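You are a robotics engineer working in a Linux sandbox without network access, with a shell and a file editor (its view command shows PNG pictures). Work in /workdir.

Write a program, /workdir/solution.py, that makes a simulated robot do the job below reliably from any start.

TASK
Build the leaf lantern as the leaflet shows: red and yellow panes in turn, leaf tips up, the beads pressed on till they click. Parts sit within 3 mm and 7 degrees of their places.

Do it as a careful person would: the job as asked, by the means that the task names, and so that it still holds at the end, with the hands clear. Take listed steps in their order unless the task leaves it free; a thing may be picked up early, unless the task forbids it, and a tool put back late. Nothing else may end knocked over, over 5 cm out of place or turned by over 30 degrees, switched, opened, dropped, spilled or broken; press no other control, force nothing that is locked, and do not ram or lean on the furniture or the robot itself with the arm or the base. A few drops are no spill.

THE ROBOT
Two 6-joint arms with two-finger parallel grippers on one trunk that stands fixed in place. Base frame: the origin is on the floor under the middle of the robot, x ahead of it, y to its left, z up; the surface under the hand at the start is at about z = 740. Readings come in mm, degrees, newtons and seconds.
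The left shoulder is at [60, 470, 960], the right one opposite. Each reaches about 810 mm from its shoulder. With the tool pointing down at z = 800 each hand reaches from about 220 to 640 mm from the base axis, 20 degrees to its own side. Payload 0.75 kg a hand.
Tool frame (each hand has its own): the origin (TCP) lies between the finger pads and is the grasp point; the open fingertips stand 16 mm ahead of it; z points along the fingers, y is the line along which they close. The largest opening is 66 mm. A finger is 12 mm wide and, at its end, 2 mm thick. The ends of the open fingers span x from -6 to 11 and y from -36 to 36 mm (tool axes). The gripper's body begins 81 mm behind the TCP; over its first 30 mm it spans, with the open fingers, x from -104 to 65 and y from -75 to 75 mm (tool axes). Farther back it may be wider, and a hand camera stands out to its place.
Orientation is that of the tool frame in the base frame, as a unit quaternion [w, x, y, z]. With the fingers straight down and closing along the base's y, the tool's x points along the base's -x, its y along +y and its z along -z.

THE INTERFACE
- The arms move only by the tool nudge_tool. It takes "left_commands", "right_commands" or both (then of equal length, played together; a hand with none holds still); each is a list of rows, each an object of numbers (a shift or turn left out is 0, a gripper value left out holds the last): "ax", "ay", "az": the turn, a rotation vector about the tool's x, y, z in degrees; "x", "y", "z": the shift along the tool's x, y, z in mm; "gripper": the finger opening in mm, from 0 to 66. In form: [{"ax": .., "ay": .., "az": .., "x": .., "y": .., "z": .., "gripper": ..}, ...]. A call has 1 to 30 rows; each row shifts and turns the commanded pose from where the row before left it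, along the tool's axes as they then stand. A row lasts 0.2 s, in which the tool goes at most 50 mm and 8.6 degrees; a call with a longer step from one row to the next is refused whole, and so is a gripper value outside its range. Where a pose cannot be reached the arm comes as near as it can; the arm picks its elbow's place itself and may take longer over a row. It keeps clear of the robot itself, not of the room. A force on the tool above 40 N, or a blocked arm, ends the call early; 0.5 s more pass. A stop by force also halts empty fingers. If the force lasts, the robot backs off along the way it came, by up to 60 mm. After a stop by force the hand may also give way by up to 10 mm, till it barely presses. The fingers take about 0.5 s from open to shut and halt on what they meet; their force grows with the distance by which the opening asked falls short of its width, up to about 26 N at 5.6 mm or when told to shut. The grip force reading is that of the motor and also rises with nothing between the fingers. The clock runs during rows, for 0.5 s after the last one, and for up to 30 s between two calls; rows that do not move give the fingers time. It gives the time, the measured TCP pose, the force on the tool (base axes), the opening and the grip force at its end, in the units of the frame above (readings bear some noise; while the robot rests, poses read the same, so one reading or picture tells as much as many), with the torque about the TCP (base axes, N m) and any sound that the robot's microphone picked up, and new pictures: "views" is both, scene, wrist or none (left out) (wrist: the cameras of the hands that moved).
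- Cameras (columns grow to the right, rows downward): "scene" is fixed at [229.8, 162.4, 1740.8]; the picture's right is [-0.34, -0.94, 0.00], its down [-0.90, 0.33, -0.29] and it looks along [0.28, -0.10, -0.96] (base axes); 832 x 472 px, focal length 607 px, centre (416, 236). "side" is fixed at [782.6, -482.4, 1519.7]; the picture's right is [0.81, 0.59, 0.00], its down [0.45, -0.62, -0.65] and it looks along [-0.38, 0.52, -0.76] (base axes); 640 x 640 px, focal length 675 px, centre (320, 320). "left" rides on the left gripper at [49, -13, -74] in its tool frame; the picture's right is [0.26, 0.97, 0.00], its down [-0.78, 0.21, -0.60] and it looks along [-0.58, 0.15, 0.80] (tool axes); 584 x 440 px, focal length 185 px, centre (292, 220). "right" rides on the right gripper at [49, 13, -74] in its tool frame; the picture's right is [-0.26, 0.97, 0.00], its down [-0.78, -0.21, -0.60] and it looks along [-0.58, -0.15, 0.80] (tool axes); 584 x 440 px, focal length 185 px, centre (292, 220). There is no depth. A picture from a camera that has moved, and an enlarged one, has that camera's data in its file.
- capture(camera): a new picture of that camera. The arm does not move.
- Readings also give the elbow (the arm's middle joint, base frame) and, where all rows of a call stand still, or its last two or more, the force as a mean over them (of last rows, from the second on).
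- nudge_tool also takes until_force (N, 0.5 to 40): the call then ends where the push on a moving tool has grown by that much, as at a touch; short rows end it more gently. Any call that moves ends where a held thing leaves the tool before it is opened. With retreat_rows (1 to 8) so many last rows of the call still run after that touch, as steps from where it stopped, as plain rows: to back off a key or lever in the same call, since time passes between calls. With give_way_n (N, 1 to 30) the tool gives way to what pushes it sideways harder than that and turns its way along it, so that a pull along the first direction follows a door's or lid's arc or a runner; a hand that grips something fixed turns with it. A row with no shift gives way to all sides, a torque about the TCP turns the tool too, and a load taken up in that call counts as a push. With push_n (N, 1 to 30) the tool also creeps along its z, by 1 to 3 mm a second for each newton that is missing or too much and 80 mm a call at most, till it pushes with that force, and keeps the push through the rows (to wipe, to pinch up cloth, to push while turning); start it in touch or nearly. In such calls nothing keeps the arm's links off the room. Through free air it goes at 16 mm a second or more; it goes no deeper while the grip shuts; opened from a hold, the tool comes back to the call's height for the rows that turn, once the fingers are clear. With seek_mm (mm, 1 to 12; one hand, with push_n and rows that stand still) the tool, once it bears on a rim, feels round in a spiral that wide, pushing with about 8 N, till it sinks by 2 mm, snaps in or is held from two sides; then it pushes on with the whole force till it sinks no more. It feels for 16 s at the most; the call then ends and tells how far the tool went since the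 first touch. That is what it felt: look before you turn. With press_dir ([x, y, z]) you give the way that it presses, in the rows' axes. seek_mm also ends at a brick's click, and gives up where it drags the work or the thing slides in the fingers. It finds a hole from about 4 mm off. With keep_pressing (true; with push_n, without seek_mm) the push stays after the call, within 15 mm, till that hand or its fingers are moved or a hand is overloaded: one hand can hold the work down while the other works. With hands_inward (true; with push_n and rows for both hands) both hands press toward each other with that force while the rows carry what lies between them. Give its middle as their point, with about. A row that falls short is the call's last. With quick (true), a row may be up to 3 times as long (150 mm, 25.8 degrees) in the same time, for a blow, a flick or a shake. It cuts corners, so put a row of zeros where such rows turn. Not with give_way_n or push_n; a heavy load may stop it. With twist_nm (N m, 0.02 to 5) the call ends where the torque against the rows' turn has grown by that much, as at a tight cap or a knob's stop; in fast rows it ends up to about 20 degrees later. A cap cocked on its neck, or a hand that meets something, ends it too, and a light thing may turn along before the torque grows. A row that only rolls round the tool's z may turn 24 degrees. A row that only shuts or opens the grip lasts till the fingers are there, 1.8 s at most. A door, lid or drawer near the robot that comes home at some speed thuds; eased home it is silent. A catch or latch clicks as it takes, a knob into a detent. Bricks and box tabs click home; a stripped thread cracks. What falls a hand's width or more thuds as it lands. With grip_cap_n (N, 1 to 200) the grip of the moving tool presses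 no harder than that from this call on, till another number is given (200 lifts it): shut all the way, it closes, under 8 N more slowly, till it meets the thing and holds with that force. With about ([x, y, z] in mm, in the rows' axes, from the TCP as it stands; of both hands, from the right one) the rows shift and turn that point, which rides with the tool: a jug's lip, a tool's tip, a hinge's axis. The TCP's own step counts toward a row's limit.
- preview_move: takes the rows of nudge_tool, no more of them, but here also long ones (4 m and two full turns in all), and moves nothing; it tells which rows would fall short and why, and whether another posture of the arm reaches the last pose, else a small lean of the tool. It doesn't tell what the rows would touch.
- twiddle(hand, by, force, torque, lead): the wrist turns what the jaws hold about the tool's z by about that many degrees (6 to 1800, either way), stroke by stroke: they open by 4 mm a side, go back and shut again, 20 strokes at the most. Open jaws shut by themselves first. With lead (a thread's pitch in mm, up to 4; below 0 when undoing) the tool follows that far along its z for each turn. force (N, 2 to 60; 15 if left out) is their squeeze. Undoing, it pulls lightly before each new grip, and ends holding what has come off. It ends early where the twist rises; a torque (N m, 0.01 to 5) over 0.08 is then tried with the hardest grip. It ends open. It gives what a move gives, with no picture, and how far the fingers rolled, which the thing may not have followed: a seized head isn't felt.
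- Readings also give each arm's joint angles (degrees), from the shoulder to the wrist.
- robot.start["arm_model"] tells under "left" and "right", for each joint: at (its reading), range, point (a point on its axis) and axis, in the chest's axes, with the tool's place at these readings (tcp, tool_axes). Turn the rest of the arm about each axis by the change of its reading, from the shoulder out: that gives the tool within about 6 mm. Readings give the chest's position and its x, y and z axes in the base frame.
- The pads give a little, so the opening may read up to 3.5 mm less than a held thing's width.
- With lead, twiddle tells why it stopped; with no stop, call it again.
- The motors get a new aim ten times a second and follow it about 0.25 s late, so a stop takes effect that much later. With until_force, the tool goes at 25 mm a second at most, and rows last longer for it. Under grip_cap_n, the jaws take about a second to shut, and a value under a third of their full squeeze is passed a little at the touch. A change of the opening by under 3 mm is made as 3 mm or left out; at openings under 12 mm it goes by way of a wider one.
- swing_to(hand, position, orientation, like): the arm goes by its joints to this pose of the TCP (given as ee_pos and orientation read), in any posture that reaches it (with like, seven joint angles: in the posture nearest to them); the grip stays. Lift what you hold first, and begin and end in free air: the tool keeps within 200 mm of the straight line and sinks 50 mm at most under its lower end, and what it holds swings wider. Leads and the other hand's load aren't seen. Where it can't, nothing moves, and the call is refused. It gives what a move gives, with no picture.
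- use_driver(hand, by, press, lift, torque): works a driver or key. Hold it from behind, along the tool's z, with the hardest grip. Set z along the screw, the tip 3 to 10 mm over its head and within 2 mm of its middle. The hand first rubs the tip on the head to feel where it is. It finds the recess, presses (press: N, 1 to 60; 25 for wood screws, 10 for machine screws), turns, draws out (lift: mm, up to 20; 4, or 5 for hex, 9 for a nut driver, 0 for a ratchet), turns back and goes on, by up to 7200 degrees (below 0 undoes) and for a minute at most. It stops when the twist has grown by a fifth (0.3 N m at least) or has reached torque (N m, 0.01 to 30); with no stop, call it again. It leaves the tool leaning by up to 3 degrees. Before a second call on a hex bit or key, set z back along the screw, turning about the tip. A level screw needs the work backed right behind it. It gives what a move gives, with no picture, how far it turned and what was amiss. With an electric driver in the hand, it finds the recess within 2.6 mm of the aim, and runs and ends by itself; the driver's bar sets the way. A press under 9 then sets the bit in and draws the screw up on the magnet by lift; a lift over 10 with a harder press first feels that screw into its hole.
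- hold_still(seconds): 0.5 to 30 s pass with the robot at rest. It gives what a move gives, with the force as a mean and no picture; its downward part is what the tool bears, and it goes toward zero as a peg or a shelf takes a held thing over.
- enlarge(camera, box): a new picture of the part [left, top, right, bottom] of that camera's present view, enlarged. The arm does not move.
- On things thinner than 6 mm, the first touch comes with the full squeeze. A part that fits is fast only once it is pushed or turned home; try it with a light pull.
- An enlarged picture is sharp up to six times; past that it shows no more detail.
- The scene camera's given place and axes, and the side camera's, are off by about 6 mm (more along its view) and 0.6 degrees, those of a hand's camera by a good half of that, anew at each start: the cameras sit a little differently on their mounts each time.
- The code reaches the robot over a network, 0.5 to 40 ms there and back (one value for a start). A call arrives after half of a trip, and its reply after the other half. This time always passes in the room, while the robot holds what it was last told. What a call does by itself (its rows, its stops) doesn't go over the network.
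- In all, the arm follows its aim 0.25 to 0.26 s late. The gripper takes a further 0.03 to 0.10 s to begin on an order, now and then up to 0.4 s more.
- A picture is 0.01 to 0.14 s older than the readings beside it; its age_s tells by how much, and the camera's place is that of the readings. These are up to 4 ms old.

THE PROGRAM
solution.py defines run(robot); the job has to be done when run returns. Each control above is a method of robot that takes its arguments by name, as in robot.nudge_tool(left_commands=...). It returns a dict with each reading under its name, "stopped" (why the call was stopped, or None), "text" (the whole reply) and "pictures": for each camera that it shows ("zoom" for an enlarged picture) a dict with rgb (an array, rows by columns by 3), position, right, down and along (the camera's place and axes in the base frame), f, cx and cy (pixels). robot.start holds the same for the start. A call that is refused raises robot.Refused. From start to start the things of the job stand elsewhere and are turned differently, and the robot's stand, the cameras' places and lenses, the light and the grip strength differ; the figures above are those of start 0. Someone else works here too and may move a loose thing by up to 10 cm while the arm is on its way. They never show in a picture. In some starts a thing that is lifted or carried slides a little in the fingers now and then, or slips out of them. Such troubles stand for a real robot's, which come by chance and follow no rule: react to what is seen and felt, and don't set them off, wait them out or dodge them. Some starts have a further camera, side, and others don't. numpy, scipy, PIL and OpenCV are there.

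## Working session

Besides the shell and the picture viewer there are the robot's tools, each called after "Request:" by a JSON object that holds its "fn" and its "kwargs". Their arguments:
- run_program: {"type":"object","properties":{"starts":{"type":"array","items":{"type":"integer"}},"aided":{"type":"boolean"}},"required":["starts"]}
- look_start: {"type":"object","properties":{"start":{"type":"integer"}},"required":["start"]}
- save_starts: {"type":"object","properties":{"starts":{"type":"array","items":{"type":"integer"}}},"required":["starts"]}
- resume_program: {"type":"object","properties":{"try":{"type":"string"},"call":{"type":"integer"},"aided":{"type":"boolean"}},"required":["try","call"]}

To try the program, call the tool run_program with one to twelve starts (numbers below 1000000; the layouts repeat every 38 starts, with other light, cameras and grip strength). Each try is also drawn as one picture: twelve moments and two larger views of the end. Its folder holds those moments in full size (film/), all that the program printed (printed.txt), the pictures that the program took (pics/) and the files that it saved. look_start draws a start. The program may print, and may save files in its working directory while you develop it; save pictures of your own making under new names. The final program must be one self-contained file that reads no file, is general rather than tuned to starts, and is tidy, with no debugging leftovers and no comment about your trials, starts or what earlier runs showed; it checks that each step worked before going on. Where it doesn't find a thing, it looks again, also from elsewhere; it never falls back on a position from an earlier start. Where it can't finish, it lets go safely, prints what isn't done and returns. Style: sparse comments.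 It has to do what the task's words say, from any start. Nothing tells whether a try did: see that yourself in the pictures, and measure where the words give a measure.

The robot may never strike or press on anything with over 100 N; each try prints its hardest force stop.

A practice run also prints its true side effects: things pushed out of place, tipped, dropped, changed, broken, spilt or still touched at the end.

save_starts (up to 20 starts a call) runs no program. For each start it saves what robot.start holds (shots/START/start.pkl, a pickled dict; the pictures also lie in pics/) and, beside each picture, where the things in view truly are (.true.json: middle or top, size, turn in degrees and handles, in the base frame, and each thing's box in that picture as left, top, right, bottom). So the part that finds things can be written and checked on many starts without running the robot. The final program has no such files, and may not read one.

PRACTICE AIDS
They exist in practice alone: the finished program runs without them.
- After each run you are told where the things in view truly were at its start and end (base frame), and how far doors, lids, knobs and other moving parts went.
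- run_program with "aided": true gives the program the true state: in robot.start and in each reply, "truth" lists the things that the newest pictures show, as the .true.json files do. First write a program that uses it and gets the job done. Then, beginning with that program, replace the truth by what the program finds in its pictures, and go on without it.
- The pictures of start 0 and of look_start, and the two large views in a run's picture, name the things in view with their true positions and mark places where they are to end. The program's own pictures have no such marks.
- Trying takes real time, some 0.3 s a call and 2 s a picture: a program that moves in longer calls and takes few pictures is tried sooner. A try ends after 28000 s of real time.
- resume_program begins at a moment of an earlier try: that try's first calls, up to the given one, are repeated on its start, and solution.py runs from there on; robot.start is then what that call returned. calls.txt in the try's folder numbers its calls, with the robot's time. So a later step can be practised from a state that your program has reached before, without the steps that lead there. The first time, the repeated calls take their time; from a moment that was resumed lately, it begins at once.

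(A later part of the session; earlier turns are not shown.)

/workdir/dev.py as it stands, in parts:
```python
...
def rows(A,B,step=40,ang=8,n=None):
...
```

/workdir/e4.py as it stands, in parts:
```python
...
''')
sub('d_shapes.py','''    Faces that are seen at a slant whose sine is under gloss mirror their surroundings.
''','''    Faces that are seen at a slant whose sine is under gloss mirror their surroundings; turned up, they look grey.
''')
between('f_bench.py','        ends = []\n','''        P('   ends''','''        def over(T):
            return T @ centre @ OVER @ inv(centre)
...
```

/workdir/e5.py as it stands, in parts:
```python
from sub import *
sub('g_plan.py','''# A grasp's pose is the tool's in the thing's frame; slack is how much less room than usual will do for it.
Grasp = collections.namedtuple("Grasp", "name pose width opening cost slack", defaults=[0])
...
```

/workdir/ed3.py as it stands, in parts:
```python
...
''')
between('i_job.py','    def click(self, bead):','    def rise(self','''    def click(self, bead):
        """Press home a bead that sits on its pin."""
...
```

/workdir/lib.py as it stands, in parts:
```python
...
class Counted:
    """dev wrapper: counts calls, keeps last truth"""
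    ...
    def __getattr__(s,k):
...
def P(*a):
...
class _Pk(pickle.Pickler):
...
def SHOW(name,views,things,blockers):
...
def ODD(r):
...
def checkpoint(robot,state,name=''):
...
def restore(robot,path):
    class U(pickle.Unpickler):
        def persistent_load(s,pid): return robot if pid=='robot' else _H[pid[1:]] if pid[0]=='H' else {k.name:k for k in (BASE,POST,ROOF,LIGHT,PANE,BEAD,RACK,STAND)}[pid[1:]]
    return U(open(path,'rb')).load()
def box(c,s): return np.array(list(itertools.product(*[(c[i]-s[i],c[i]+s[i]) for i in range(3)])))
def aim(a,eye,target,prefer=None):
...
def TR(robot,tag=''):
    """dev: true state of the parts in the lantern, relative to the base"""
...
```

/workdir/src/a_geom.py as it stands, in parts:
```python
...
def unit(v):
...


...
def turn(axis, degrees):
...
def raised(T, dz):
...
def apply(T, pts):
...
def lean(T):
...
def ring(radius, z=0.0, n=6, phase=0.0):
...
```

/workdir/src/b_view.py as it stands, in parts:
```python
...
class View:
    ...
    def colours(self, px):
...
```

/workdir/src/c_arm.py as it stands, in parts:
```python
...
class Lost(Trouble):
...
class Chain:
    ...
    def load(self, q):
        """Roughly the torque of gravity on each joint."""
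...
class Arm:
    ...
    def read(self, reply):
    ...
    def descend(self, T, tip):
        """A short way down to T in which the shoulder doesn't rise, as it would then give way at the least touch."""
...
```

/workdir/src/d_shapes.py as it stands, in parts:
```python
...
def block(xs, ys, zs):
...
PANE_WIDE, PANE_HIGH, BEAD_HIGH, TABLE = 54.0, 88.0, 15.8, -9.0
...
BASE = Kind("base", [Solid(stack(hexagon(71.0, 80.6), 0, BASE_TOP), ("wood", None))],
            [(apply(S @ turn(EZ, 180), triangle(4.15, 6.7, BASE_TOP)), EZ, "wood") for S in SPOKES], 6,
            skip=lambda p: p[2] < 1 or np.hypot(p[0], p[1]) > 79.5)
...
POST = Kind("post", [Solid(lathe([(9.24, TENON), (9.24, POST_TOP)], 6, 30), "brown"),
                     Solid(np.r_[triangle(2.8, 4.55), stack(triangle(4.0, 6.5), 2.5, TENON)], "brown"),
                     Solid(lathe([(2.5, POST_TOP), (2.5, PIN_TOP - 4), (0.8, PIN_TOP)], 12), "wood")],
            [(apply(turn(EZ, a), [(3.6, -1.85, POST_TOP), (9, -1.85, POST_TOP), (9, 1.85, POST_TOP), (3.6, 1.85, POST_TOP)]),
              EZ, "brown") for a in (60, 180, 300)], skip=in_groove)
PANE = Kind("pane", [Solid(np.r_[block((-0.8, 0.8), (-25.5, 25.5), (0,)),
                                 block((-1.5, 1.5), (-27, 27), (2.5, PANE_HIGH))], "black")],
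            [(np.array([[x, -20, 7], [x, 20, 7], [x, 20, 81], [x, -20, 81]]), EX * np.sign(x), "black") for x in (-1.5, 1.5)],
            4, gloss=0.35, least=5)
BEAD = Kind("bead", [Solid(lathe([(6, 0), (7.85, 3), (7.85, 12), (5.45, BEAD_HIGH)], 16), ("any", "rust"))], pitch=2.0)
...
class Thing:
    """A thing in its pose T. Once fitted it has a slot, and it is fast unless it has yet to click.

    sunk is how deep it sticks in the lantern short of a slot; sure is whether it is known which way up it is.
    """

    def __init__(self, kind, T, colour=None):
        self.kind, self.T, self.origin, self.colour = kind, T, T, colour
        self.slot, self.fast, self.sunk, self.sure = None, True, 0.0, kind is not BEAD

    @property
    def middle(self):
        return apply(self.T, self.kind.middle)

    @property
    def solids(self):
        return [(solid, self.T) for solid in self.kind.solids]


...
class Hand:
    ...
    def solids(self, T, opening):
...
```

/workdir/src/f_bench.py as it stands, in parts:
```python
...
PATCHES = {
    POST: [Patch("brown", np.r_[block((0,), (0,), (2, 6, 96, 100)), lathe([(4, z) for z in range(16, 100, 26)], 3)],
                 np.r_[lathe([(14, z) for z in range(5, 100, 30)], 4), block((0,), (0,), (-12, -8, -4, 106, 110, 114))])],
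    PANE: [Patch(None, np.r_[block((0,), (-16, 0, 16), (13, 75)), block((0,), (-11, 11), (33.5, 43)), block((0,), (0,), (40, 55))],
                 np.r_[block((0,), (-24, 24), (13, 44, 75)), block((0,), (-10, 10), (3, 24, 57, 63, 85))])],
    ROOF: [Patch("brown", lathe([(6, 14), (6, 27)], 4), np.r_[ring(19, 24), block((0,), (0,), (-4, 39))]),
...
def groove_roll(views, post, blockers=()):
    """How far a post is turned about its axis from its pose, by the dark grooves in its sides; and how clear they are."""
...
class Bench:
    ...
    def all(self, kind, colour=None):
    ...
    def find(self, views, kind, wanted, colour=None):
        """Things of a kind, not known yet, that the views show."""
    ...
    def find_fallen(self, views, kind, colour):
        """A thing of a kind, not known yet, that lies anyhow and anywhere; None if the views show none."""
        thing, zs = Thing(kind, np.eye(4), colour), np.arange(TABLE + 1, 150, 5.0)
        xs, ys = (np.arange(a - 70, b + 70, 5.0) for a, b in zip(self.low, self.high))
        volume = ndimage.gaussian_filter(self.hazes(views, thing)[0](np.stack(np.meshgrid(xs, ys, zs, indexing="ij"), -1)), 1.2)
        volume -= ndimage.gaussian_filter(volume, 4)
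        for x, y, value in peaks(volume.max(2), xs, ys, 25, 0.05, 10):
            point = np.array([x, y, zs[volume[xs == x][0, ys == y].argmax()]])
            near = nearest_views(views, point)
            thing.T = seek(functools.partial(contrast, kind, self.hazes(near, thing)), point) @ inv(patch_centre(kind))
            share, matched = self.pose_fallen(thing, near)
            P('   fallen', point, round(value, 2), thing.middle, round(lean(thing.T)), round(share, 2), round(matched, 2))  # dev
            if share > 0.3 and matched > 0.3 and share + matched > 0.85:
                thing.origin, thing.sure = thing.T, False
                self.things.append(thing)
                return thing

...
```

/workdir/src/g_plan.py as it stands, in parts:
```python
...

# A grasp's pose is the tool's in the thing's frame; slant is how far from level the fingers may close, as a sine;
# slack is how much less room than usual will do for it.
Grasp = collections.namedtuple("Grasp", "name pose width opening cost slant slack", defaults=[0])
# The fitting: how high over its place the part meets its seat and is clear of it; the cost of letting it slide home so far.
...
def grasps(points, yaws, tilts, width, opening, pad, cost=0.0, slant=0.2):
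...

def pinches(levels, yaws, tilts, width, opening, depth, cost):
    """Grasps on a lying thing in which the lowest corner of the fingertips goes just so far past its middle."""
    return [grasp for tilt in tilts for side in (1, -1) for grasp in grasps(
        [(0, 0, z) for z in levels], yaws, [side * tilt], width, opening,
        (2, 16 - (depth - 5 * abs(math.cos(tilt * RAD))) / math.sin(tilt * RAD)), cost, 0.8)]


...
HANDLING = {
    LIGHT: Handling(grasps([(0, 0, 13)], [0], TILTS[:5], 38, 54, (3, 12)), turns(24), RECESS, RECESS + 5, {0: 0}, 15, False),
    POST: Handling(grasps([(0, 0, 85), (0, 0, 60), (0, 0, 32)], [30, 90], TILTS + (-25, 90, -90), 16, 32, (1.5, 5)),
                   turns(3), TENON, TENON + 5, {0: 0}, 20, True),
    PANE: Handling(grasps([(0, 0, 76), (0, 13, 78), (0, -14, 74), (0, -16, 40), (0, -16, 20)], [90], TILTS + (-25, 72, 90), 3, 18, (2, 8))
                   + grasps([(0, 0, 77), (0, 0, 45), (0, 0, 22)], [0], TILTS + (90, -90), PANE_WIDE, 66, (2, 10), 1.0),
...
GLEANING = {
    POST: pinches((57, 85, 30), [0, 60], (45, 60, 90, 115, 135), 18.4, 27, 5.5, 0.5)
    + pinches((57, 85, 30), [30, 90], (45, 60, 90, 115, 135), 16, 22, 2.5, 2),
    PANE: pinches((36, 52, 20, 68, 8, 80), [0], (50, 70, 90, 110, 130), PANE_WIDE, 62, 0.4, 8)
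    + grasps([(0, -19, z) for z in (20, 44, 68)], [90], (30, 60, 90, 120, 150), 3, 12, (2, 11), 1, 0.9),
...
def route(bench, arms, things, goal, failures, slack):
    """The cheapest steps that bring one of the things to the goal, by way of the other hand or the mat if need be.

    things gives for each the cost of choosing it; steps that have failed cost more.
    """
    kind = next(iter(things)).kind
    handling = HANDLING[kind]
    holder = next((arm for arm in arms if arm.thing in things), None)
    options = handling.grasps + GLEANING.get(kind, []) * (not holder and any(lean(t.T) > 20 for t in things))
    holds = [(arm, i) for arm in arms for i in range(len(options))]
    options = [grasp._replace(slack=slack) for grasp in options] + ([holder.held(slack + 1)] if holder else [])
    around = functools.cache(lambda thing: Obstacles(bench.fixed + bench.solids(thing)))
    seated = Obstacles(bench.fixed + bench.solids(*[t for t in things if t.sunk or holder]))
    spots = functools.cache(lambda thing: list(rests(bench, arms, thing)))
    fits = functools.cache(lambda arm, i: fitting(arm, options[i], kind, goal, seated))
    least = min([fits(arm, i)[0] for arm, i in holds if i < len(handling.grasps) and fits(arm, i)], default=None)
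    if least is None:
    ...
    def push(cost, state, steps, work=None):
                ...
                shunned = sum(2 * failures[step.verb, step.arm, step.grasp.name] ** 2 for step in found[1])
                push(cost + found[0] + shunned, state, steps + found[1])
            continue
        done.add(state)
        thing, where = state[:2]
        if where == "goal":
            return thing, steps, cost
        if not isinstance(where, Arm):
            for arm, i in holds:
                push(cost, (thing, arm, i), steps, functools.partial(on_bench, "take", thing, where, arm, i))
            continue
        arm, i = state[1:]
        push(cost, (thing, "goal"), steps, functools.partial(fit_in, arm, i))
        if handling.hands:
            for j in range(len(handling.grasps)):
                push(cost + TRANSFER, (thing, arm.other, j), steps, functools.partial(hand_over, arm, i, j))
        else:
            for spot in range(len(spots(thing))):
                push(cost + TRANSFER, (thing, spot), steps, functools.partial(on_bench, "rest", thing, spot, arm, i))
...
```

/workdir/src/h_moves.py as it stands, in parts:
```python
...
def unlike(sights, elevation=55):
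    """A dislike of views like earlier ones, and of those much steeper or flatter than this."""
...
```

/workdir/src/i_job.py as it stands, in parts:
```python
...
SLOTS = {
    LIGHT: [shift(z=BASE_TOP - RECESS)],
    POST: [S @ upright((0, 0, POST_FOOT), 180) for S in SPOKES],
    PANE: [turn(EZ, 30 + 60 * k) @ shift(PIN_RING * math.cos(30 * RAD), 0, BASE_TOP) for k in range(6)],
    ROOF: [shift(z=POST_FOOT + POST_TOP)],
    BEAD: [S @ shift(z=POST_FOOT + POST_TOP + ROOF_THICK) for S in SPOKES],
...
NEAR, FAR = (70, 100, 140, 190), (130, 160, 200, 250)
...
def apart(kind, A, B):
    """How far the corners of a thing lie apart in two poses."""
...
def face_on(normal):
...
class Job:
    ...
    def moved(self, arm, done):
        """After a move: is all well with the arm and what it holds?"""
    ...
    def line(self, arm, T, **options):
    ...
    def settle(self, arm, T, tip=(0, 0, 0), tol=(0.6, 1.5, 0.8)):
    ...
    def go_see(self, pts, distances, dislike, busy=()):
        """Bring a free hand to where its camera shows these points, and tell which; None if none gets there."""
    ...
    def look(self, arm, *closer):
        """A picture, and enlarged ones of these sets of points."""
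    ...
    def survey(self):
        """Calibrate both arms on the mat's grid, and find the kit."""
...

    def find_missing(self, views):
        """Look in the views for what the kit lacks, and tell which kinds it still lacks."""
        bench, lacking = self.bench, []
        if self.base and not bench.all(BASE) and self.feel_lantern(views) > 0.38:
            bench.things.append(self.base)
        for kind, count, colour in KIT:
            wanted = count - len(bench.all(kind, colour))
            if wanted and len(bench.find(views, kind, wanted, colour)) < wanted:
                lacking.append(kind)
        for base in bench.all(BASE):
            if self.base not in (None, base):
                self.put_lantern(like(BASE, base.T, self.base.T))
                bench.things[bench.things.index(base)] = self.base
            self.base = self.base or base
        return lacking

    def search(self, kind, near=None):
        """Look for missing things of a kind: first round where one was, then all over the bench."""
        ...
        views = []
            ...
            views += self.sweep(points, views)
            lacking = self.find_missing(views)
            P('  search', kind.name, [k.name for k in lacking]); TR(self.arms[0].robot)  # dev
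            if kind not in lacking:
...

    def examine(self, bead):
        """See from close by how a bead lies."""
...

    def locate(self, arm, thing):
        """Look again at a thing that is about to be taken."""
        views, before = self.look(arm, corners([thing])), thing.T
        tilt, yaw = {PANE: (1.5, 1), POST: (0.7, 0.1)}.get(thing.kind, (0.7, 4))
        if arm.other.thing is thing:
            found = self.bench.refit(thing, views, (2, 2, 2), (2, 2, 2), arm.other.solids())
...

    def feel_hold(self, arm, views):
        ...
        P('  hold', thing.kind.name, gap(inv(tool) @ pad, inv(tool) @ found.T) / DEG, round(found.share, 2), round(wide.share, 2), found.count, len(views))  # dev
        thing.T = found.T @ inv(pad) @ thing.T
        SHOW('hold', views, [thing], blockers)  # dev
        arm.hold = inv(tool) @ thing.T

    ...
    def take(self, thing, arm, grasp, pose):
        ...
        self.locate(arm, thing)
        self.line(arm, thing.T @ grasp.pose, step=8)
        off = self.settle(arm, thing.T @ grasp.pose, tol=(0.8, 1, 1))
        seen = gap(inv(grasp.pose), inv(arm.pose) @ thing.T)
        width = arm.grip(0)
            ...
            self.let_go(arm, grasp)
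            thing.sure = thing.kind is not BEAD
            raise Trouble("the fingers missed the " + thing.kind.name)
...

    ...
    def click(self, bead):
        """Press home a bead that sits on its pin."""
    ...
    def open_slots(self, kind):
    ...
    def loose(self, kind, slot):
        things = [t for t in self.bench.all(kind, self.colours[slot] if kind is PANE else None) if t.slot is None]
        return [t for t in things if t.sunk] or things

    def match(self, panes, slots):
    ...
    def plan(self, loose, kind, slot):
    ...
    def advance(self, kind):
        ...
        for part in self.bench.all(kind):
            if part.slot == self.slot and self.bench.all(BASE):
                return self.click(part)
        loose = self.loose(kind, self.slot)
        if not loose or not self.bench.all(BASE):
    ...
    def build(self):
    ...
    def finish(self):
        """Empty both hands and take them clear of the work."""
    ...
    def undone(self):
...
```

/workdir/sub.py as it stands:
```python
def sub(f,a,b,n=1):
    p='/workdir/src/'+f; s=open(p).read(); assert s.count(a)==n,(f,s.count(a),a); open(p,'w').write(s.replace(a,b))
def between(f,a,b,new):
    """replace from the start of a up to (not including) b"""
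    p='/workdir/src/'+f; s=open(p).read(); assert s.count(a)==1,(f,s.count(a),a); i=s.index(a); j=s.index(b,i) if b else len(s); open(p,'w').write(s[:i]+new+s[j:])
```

```bash
cd /workdir; grep -h '  grip' runs/033_start8[046]/log.txt | awk '{print $3}' | sort -n | uniq -c | awk '{printf "%s:%s ", $2, $1}'; echo
cp -r src src_bak8
cat > ed4.py <<'EOF'
from sub import *
# Thing
sub('d_shapes.py','''    sunk is how deep it sticks in the lantern short of a slot; sure is whether it is known which way up it is.
    """

    def __init__(self, kind, T, colour=None):
        self.kind, self.T, self.origin, self.colour = kind, T, T, colour
        self.slot, self.fast, self.sunk, self.sure = None, True, 0.0, kind is not BEAD
''','''    sunk is how deep it sticks in the lantern short of a slot. A stray thing may lie any way up; it is sure once
    that has been looked at.
    """

    def __init__(self, kind, T, colour=None, stray=False):
        self.kind, self.T, self.origin, self.colour = kind, T, T, colour
        self.slot, self.fast, self.sunk = None, True, 0.0
        self.stray = stray or kind is BEAD
        self.sure = not self.stray
''')
sub('f_bench.py','thing, zs = Thing(kind, np.eye(4), colour), np.arange(TABLE + 1, 150, 5.0)','thing, zs = Thing(kind, np.eye(4), colour, stray=True), np.arange(TABLE + 1, 170, 5.0)')
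sub('f_bench.py','                thing.origin, thing.sure = thing.T, False\n','                thing.origin = thing.T\n')
# grasps
sub('g_plan.py','''# A grasp's pose is the tool's in the thing's frame; slant is how far from level the fingers may close, as a sine;
# slack is how much less room than usual will do for it.
Grasp = collections.namedtuple("Grasp", "name pose width opening cost slant slack", defaults=[0])''',
'''# A grasp's pose is the tool's in the thing's frame; slant is how far from level the fingers may close, as a sine;
# deeper is how much farther they go unless the ground stops them; slack is how much less room than usual will do.
Grasp = collections.namedtuple("Grasp", "name pose width opening cost slant deeper slack", defaults=[0, 0])''')
sub('g_plan.py','''def pinches(levels, yaws, tilts, width, opening, depth, cost):''','''def pinches(levels, yaws, tilts, width, opening, depth, cost, deeper=0.0):''')
sub('g_plan.py','''    return [grasp for tilt in tilts for side in (1, -1) for grasp in grasps(''','''    return [grasp._replace(deeper=deeper) for tilt in tilts for side in (1, -1) for grasp in grasps(''')
sub('g_plan.py','(45, 60, 90, 115, 135), 18.4, 27, 5.5, 0.5)','(45, 60, 90, 115, 135), 17.5, 27, 5.5, 0.5)')
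sub('g_plan.py','PANE_WIDE, 62, 0.4, 8)','PANE_WIDE, 62, 0.4, 8, 3)')
sub('g_plan.py','(not holder and any(lean(t.T) > 20 for t in things))','(not holder and any(t.stray for t in things))')
sub('g_plan.py','''            for arm, i in holds:
                push(cost, (thing, arm, i), steps, functools.partial(on_bench, "take", thing, where, arm, i))''',
'''            for arm, i in holds:
                if thing.stray or i < len(handling.grasps):
                    push(cost, (thing, arm, i), steps, functools.partial(on_bench, "take", thing, where, arm, i))''')
# job
sub('i_job.py','''    def find_missing(self, views):
        """Look in the views for what the kit lacks, and tell which kinds it still lacks."""''','''    def find_missing(self, views, fallen=None):
        """Look in the views for what the kit lacks, one kind also as fallen over, and tell which kinds it still lacks."""''')
sub('i_job.py','''            if wanted and len(bench.find(views, kind, wanted, colour)) < wanted:
                lacking.append(kind)
''','''            wanted -= len(bench.find(views, kind, wanted, colour)) if wanted else 0
            if not all(kind is fallen and bench.find_fallen(views, kind, colour) for _ in range(wanted)):
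                lacking.append(kind)
''')
sub('i_job.py','''            lacking = self.find_missing(views)
''','''            lacking = self.find_missing(views, kind if kind in PATCHES and (kind is not BEAD or points is rounds[-1]) else None)
''')
between('i_job.py','    def examine(self, bead):','    def locate(','''    def examine(self, thing):
        """See from close by how a stray thing lies."""
        kind, views, sights, share = thing.kind, [], [], 0
        for n in range(4):
            anew, square = unlike(sights, 48), face_on(thing.T[:3, 0])
            arm = self.go_see(thing.middle + ring(kind.radius / 2), NEAR if kind is BEAD else FAR,
                              lambda sight: anew(sight) + (kind is PANE) * square(sight) / 2)
            if not arm:
                break
            views.append(self.look(arm, apply(thing.T, block(*zip(kind.points.min(0) - 9, kind.points.max(0) + 9))))[-1])
            sights.append(unit(views[-1].T[:3, 3] - thing.middle))
            if n:
                share, clarity = (self.bench.pose_bead if kind is BEAD else self.bench.pose_fallen)(thing, views)
                P('  examine', thing.middle, round(lean(thing.T)), round(share, 2), round(clarity, 2))  # dev
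                SHOW('examine', views, [thing], self.bench.solids(thing))  # dev
                if share < 0.3 or clarity > 0.15 and (kind is BEAD or n > 1):
                    break
        if share < 0.3:
            raise Lost(thing, "is not where it was")
        thing.sure, thing.origin = True, thing.T
        self.claim(thing)

    def claim(self, thing):
        """Take note if a thing has dropped into a slot, or part of the way."""
        for k in self.open_slots(thing.kind):
            place = self.base.T @ SLOTS[thing.kind][k]
            off = thing.middle - apply(place, thing.kind.middle)
            if lean(thing.T) < 10 and np.hypot(*off[:2]) < 6:
                thing.sunk = max(0, HANDLING[thing.kind].entry - off[2])
                if apart(thing.kind, place, thing.T) < 2.5 and (thing.kind is not PANE or thing.colour == self.colours[k]):
                    thing.T, thing.slot, thing.fast, thing.sunk = place, k, thing.kind is not BEAD, 0.0

''')
sub('i_job.py','''        tilt, yaw = {PANE: (1.5, 1), POST: (0.7, 0.1)}.get(thing.kind, (0.7, 4))
''','''        tilt, yaw = {PANE: (1.5, 1), POST: (0.7, 0.1)}.get(thing.kind, (0.7, 4)) if lean(before) < 10 else (0.7, 4)
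''')
sub('i_job.py','''        thing.T = found.T @ inv(pad) @ thing.T
        SHOW('hold\'''','''        thing.T = found.T @ inv(pad) @ thing.T
        if thing.kind is POST and thing.stray:
            roll, clarity = groove_roll(views, thing, blockers)
            P('  roll', round(roll), round(clarity, 1))  # dev
            thing.T = thing.T @ turn(EZ, roll * (clarity > 3 and abs(roll) > 8))
        SHOW('hold\'''')
sub('i_job.py','''        self.line(arm, thing.T @ grasp.pose, step=8)
        off = self.settle(arm, thing.T @ grasp.pose, tol=(0.8, 1, 1))
''','''        self.line(arm, raised(thing.T @ grasp.pose, grasp.deeper), step=8)
        off = self.settle(arm, raised(thing.T @ grasp.pose, grasp.deeper), tol=(0.8, 1, 1))
        if grasp.deeper:
            self.moved(arm, arm.descend(raised(thing.T @ grasp.pose, -grasp.deeper), (0, 0, 16)))
''')
sub('i_job.py','thing.sure = thing.kind is not BEAD','thing.sure = not thing.stray',2)
sub('i_job.py','''        return [t for t in things if t.sunk] or things
''','''        aboard = [t for t in things if t.sunk or np.hypot(*(t.middle - self.base.middle)[:2]) < BASE.radius]
        return aboard or things
''')
sub('i_job.py','''            if part.slot == self.slot and self.bench.all(BASE):
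                return self.click(part)
''','''            if not part.sure and kind is not BEAD:
                return self.examine(part)
            if part.slot == self.slot and self.bench.all(BASE):
                return self.click(part)
''')
EOF
python3 ed4.py; grep -n 'def loose' -A5 src/i_job.py
```

```text
1.8:8 2.0:6 13.9:1 14.0:3 14.1:2 14.2:6 14.3:3 14.4:6 14.8:1 15.0:13 15.1:3 15.2:3 24.4:2 24.5:1 35.8:2 35.9:1 52.8:5 53.0:1 
531:    def loose(self, kind, slot):
532-        things = [t for t in self.bench.all(kind, self.colours[slot] if kind is PANE else None) if t.slot is None]
533-        aboard = [t for t in things if t.sunk or np.hypot(*(t.middle - self.base.middle)[:2]) < BASE.radius]
534-        return aboard or things
535-
536-    def match(self, panes, slots):
```

```bash
cd /workdir; python3 - <<'EOF'
from sub import *
sub('i_job.py','''        aboard = [t for t in things if t.sunk or np.hypot(*(t.middle - self.base.middle)[:2]) < BASE.radius]
''','''        aboard = [t for t in things if t.middle[2] > BASE_TOP and np.hypot(*(t.middle - self.base.middle)[:2]) < BASE.radius]
''')
EOF
cat > exp_rec.py <<'EOF'
import sys; sys.path.insert(0,'/workdir')
from lib import *
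import lib, random
COUNTS={POST:2,PANE:2,BEAD:2,ROOF:0.6,LIGHT:0.5}
class Dropper(Counted):
    row=None
    def nudge_tool(s,**kw):
        real=Counted.__getattr__(s,'nudge_tool')
        if s.row is not None:
            k=[k for k in kw if k.endswith('commands')][0]; rows=kw[k]
            if len(rows)>7:
                n=min(s.row,len(rows)-4); rows[n]['gripper']=s.opening; s.row=None
                r=real(**{k:rows[:n+3]+[{},{}]}); lib.ODD(r)
                r=real(**{k:[{'gripper':0},{},{}]}); r['stopped']='(dropped on purpose)'
                return r
        return real(**kw)
def arm_drops(job,robot,seed):
    rng=random.Random(seed); plan={k:(set(rng.sample(range(6),n)) if n>=1 else {0} if rng.random()<n else set()) for k,n in COUNTS.items()}
    seen=collections.Counter(); take=Job.take
    def take2(self,thing,arm,grasp,pose):
        fresh=arm.other.thing is not thing and not getattr(thing,'had',False) and (thing.kind is BEAD or not thing.stray)
        take(self,thing,arm,grasp,pose); thing.had=True
        if fresh:
            if seen[thing.kind] in plan[thing.kind]:
                robot.row=rng.choice([2,3,3,4,4,5,6]); robot.opening=grasp.opening-4 if grasp.width<50 else 64
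                P('WILL DROP',thing.kind.name,robot.row)
            seen[thing.kind]+=1
    Job.take=take2
def run0(robot):
    robot=Dropper(robot); job=Job(robot)
    try:
        job.survey(); checkpoint(robot,job,'survey')
        arm_drops(job,robot,int(job.base.T[0,3]*1000))
        job.build()
    except (Trouble, Defeat, robot.Refused) as problem:
        print("Stopped: %s." % problem); P("Stopped: %s." % problem)
    job.finish()
    TR(robot, 'end'); checkpoint(robot, job, 'end')
    print("Not fitted: %s." % job.undone() if job.undone() else "The lantern is built.")
def run(robot):
    import traceback
    try: run0(robot)
    except Exception: P(traceback.format_exc()); print('CRASH',traceback.format_exc()[-300:])
EOF
cp exp_rec.py solution.py; python3 t43.py 2>&1 | tail -40
```

```text
Traceback (most recent call last):
  File "/workdir/t43.py", line 6, in <module>
    t=time.time(); r=best_route(job.bench,job.arms,{th:0},job.base.T@SLOTS[kind][k],collections.Counter())
                     ~~~~~~~~~~^^^^^^^^^^^^^^^^^^^^^^^^^^^^^^^^^^^^^^^^^^^^^^^^^^^^^^^^^^^^^^^^^^^^^^^^^^^
  File "/workdir/src/g_plan.py", line 242, in best_route
    found = route(*problem, slack)
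  File "/workdir/src/g_plan.py", line 173, in route
    options = handling.grasps + GLEANING.get(kind, []) * (not holder and any(t.stray for t in things))
                                                                         ~~~^^^^^^^^^^^^^^^^^^^^^^^^^
  File "/workdir/src/g_plan.py", line 173, in <genexpr>
    options = handling.grasps + GLEANING.get(kind, []) * (not holder and any(t.stray for t in things))
                                                                             ^^^^^^^
AttributeError: 'Thing' object has no attribute 'stray'
```

```bash
cd /workdir; python3 - <<'EOF'
s=open('lib.py').read()
s=s.replace("    return U(open(path,'rb')).load()\n","    job=U(open(path,'rb')).load()\n    for t in job.bench.things: t.__dict__.setdefault('stray',t.kind is BEAD)\n    return job\n")
open('lib.py','w').write(s)
s=open('t44.py').read().replace("th.T=T\n","th.T=T; th.stray=True\n"); open('t44.py','w').write(s)
EOF
timeout 500 python3 t43.py 2>&1 | tail -40 | cut -c1-220
```

```text
114/1 pane [ 583. -136.   27.] axis [-0.6  0.8  0. ] 4s None
114/3 pane [ 434. -193.    2.] axis [-0.9  0.4 -0. ] 2s (8.2, [('take', 'r', ((0, 0, 36), 0, 90), 0), ('take', 'l', ((0, 0, 76), 90, 15), 0)])
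114/5 pane [ 494. -113.   16.] axis [ 1. -0.  0.] 1s (6.7, [('take', 'r', ((0, 0, 22), 0, 90), 0), ('take', 'l', ((0, 0, 76), 90, 15), 0)])
115/1 pane [ 494. -215.    9.] axis [ 1.  -0.  -0.2] 3s (6.0, [('take', 'r', ((0, 0, 36), 0, 110), 0), ('take', 'l', ((0, 0, 76), 90, 0), 0)])
115/5 pane [ 358. -135.    2.] axis [-1.  -0.1  0. ] 2s (7.1, [('take', 'r', ((0, 0, 36), 0, 90), 0), ('take', 'l', ((0, 0, 76), 90, 0), 0)])
116/1 pane [530.  55.   2.] axis [0.9 0.4 0. ] 4s None
116/3 pane [456.  12.  16.] axis [-0.  1. -0.] 2s (6.1, [('take', 'r', ((0, 0, 20), 0, 110), 0), ('take', 'l', ((0, 0, 76), 90, 0), 0)])
116/5 pane [542.  59.   5.] axis [0.7 0.7 0. ] 3s (11.2, [('take', 'r', ((0, 0, 8), 0, 130), 0), ('take', 'l', ((0, 0, 77), 0, 15), 0)])
117/3 pane [ 448. -138.   16.] axis [-0.9 -0.5 -0. ] 2s (8.1, [('take', 'r', ((0, 0, 36), 0, 90), 0), ('take', 'l', ((0, 0, 76), 90, 30), 0)])
117/5 pane [ 502. -314.    1.] axis [ 1.  0. -0.] 4s (16.3, [('take', 'r', ((0, 0, 8), 0, -130), 0), ('take', 'l', ((0, 0, 77), 0, 52), 0)])
118/1 pane [ 625. -187.    7.] axis [ 0.9 -0.4 -0.1] 4s (21.5, [('take', 'r', ((0, 0, 8), 0, -130), 1), ('take', 'l', ((0, 0, 77), 0, 62), 1)])
118/5 pane [430.   4.  11.] axis [-1.   0.1 -0. ] 4s (23.5, [('take', 'l', ((0, 0, 80), 0, 50), 1)])
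119/1 pane [ 496. -141.    9.] axis [-1.  -0.   0.2] 2s (8.4, [('take', 'r', ((0, 0, 36), 0, 90), 0), ('take', 'l', ((0, 0, 76), 90, 30), 0)])
119/3 pane [ 477. -176.   14.] axis [-1.  -0.1  0.1] 2s (12.6, [('take', 'r', ((0, 0, 36), 0, 110), 0), ('take', 'l', ((0, 0, 76), 90, 30), 0)])
120/3 pane [ 478. -109.    9.] axis [ 0. -1.  0.] 8s (18.5, [('take', 'r', ((0, 0, 36), 0, -70), 2), ('take', 'l', ((0, 0, 76), 90, 0), 2)])
120/5 pane [542.  69.   2.] axis [1.  0.2 0. ] 4s None
122/3 pane [ 661. -202.    2.] axis [ 0.8  0.6 -0. ] 1s (10.0, [('take', 'r', ((0, 0, 8), 0, 110), 0), ('take', 'l', ((0, 13, 78), 90, 42), 0)])
122/5 pane [ 612. -103.   10.] axis [1.  0.2 0. ] 5s None
114/2 post [630. 146.   9.] axis [-0.1 -1.  -0. ] 1s (12.2, [('take', 'l', ((0, 0, 30), 90, 90), 0), ('take', 'r', ((0, 0, 85), 30, 30), 0)])
114/4 post [578. 197.   8.] axis [ 0.5 -0.9 -0. ] 1s (7.7, [('take', 'l', ((0, 0, 30), 0, 90), 0), ('take', 'r', ((0, 0, 85), 30, 30), 0)])
115/0 post [508. 359.  22.] axis [-0.9 -0.4  0. ] 2s (5.9, [('take', 'l', ((0, 0, 57), 0, 60), 0)])
115/2 post [492. 341.  30.] axis [-0.7  0.6  0.4] 2s (6.3, [('take', 'l', ((0, 0, 57), 60, 60), 0)])
116/0 post [576. 190.   8.] axis [-0.2 -1.   0. ] 7s (17.4, [('take', 'l', ((0, 0, 30), 0, 90), 2), ('take', 'r', ((0, 0, 85), 30, 30), 2)])
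116/4 post [549. 255.   8.] axis [ 0.2 -1.  -0. ] 1s (10.7, [('take', 'l', ((0, 0, 57), 60, 115), 0), ('take', 'r', ((0, 0, 85), 30, 30), 0)])
117/0 post [504. 256.   9.] axis [ 0. -1.  0.] 5s None
118/0 post [559. 186.   8.] axis [ 0. -1. -0.] 2s (7.3, [('take', 'l', ((0, 0, 30), 60, 90), 0), ('take', 'r', ((0, 0, 85), 30, 30), 0)])
118/4 post [534.  19.   8.] axis [-0.6 -0.8  0. ] 4s None
119/2 post [501. 113.   8.] axis [-0.8 -0.6 -0. ] 1s (6.9, [('take', 'l', ((0, 0, 30), 60, 60), 0)])
120/2 post [426. 403.  18.] axis [-0.9 -0.4 -0.1] 2s (6.3, [('take', 'l', ((0, 0, 57), 0, 60), 0)])
120/4 post [593. 238.   8.] axis [ 0.2 -1.  -0. ] 2s (8.2, [('take', 'l', ((0, 0, 30), 0, 115), 0), ('take', 'r', ((0, 0, 85), 30, 30), 0)])
122/0 post [603. 359.   8.] axis [ 1.   0.2 -0. ] 1s (6.7, [('take', 'l', ((0, 0, 30), 60, 90), 0), ('take', 'r', ((0, 0, 85), 30, 15), 0)])
122/4 post [578.  99.   8.] axis [ 0.9 -0.5 -0. ] 1s (7.0, [('take', 'l', ((0, 0, 30), 60, 115), 0), ('take', 'r', ((0, 0, 85), 30, 15), 0)])
```

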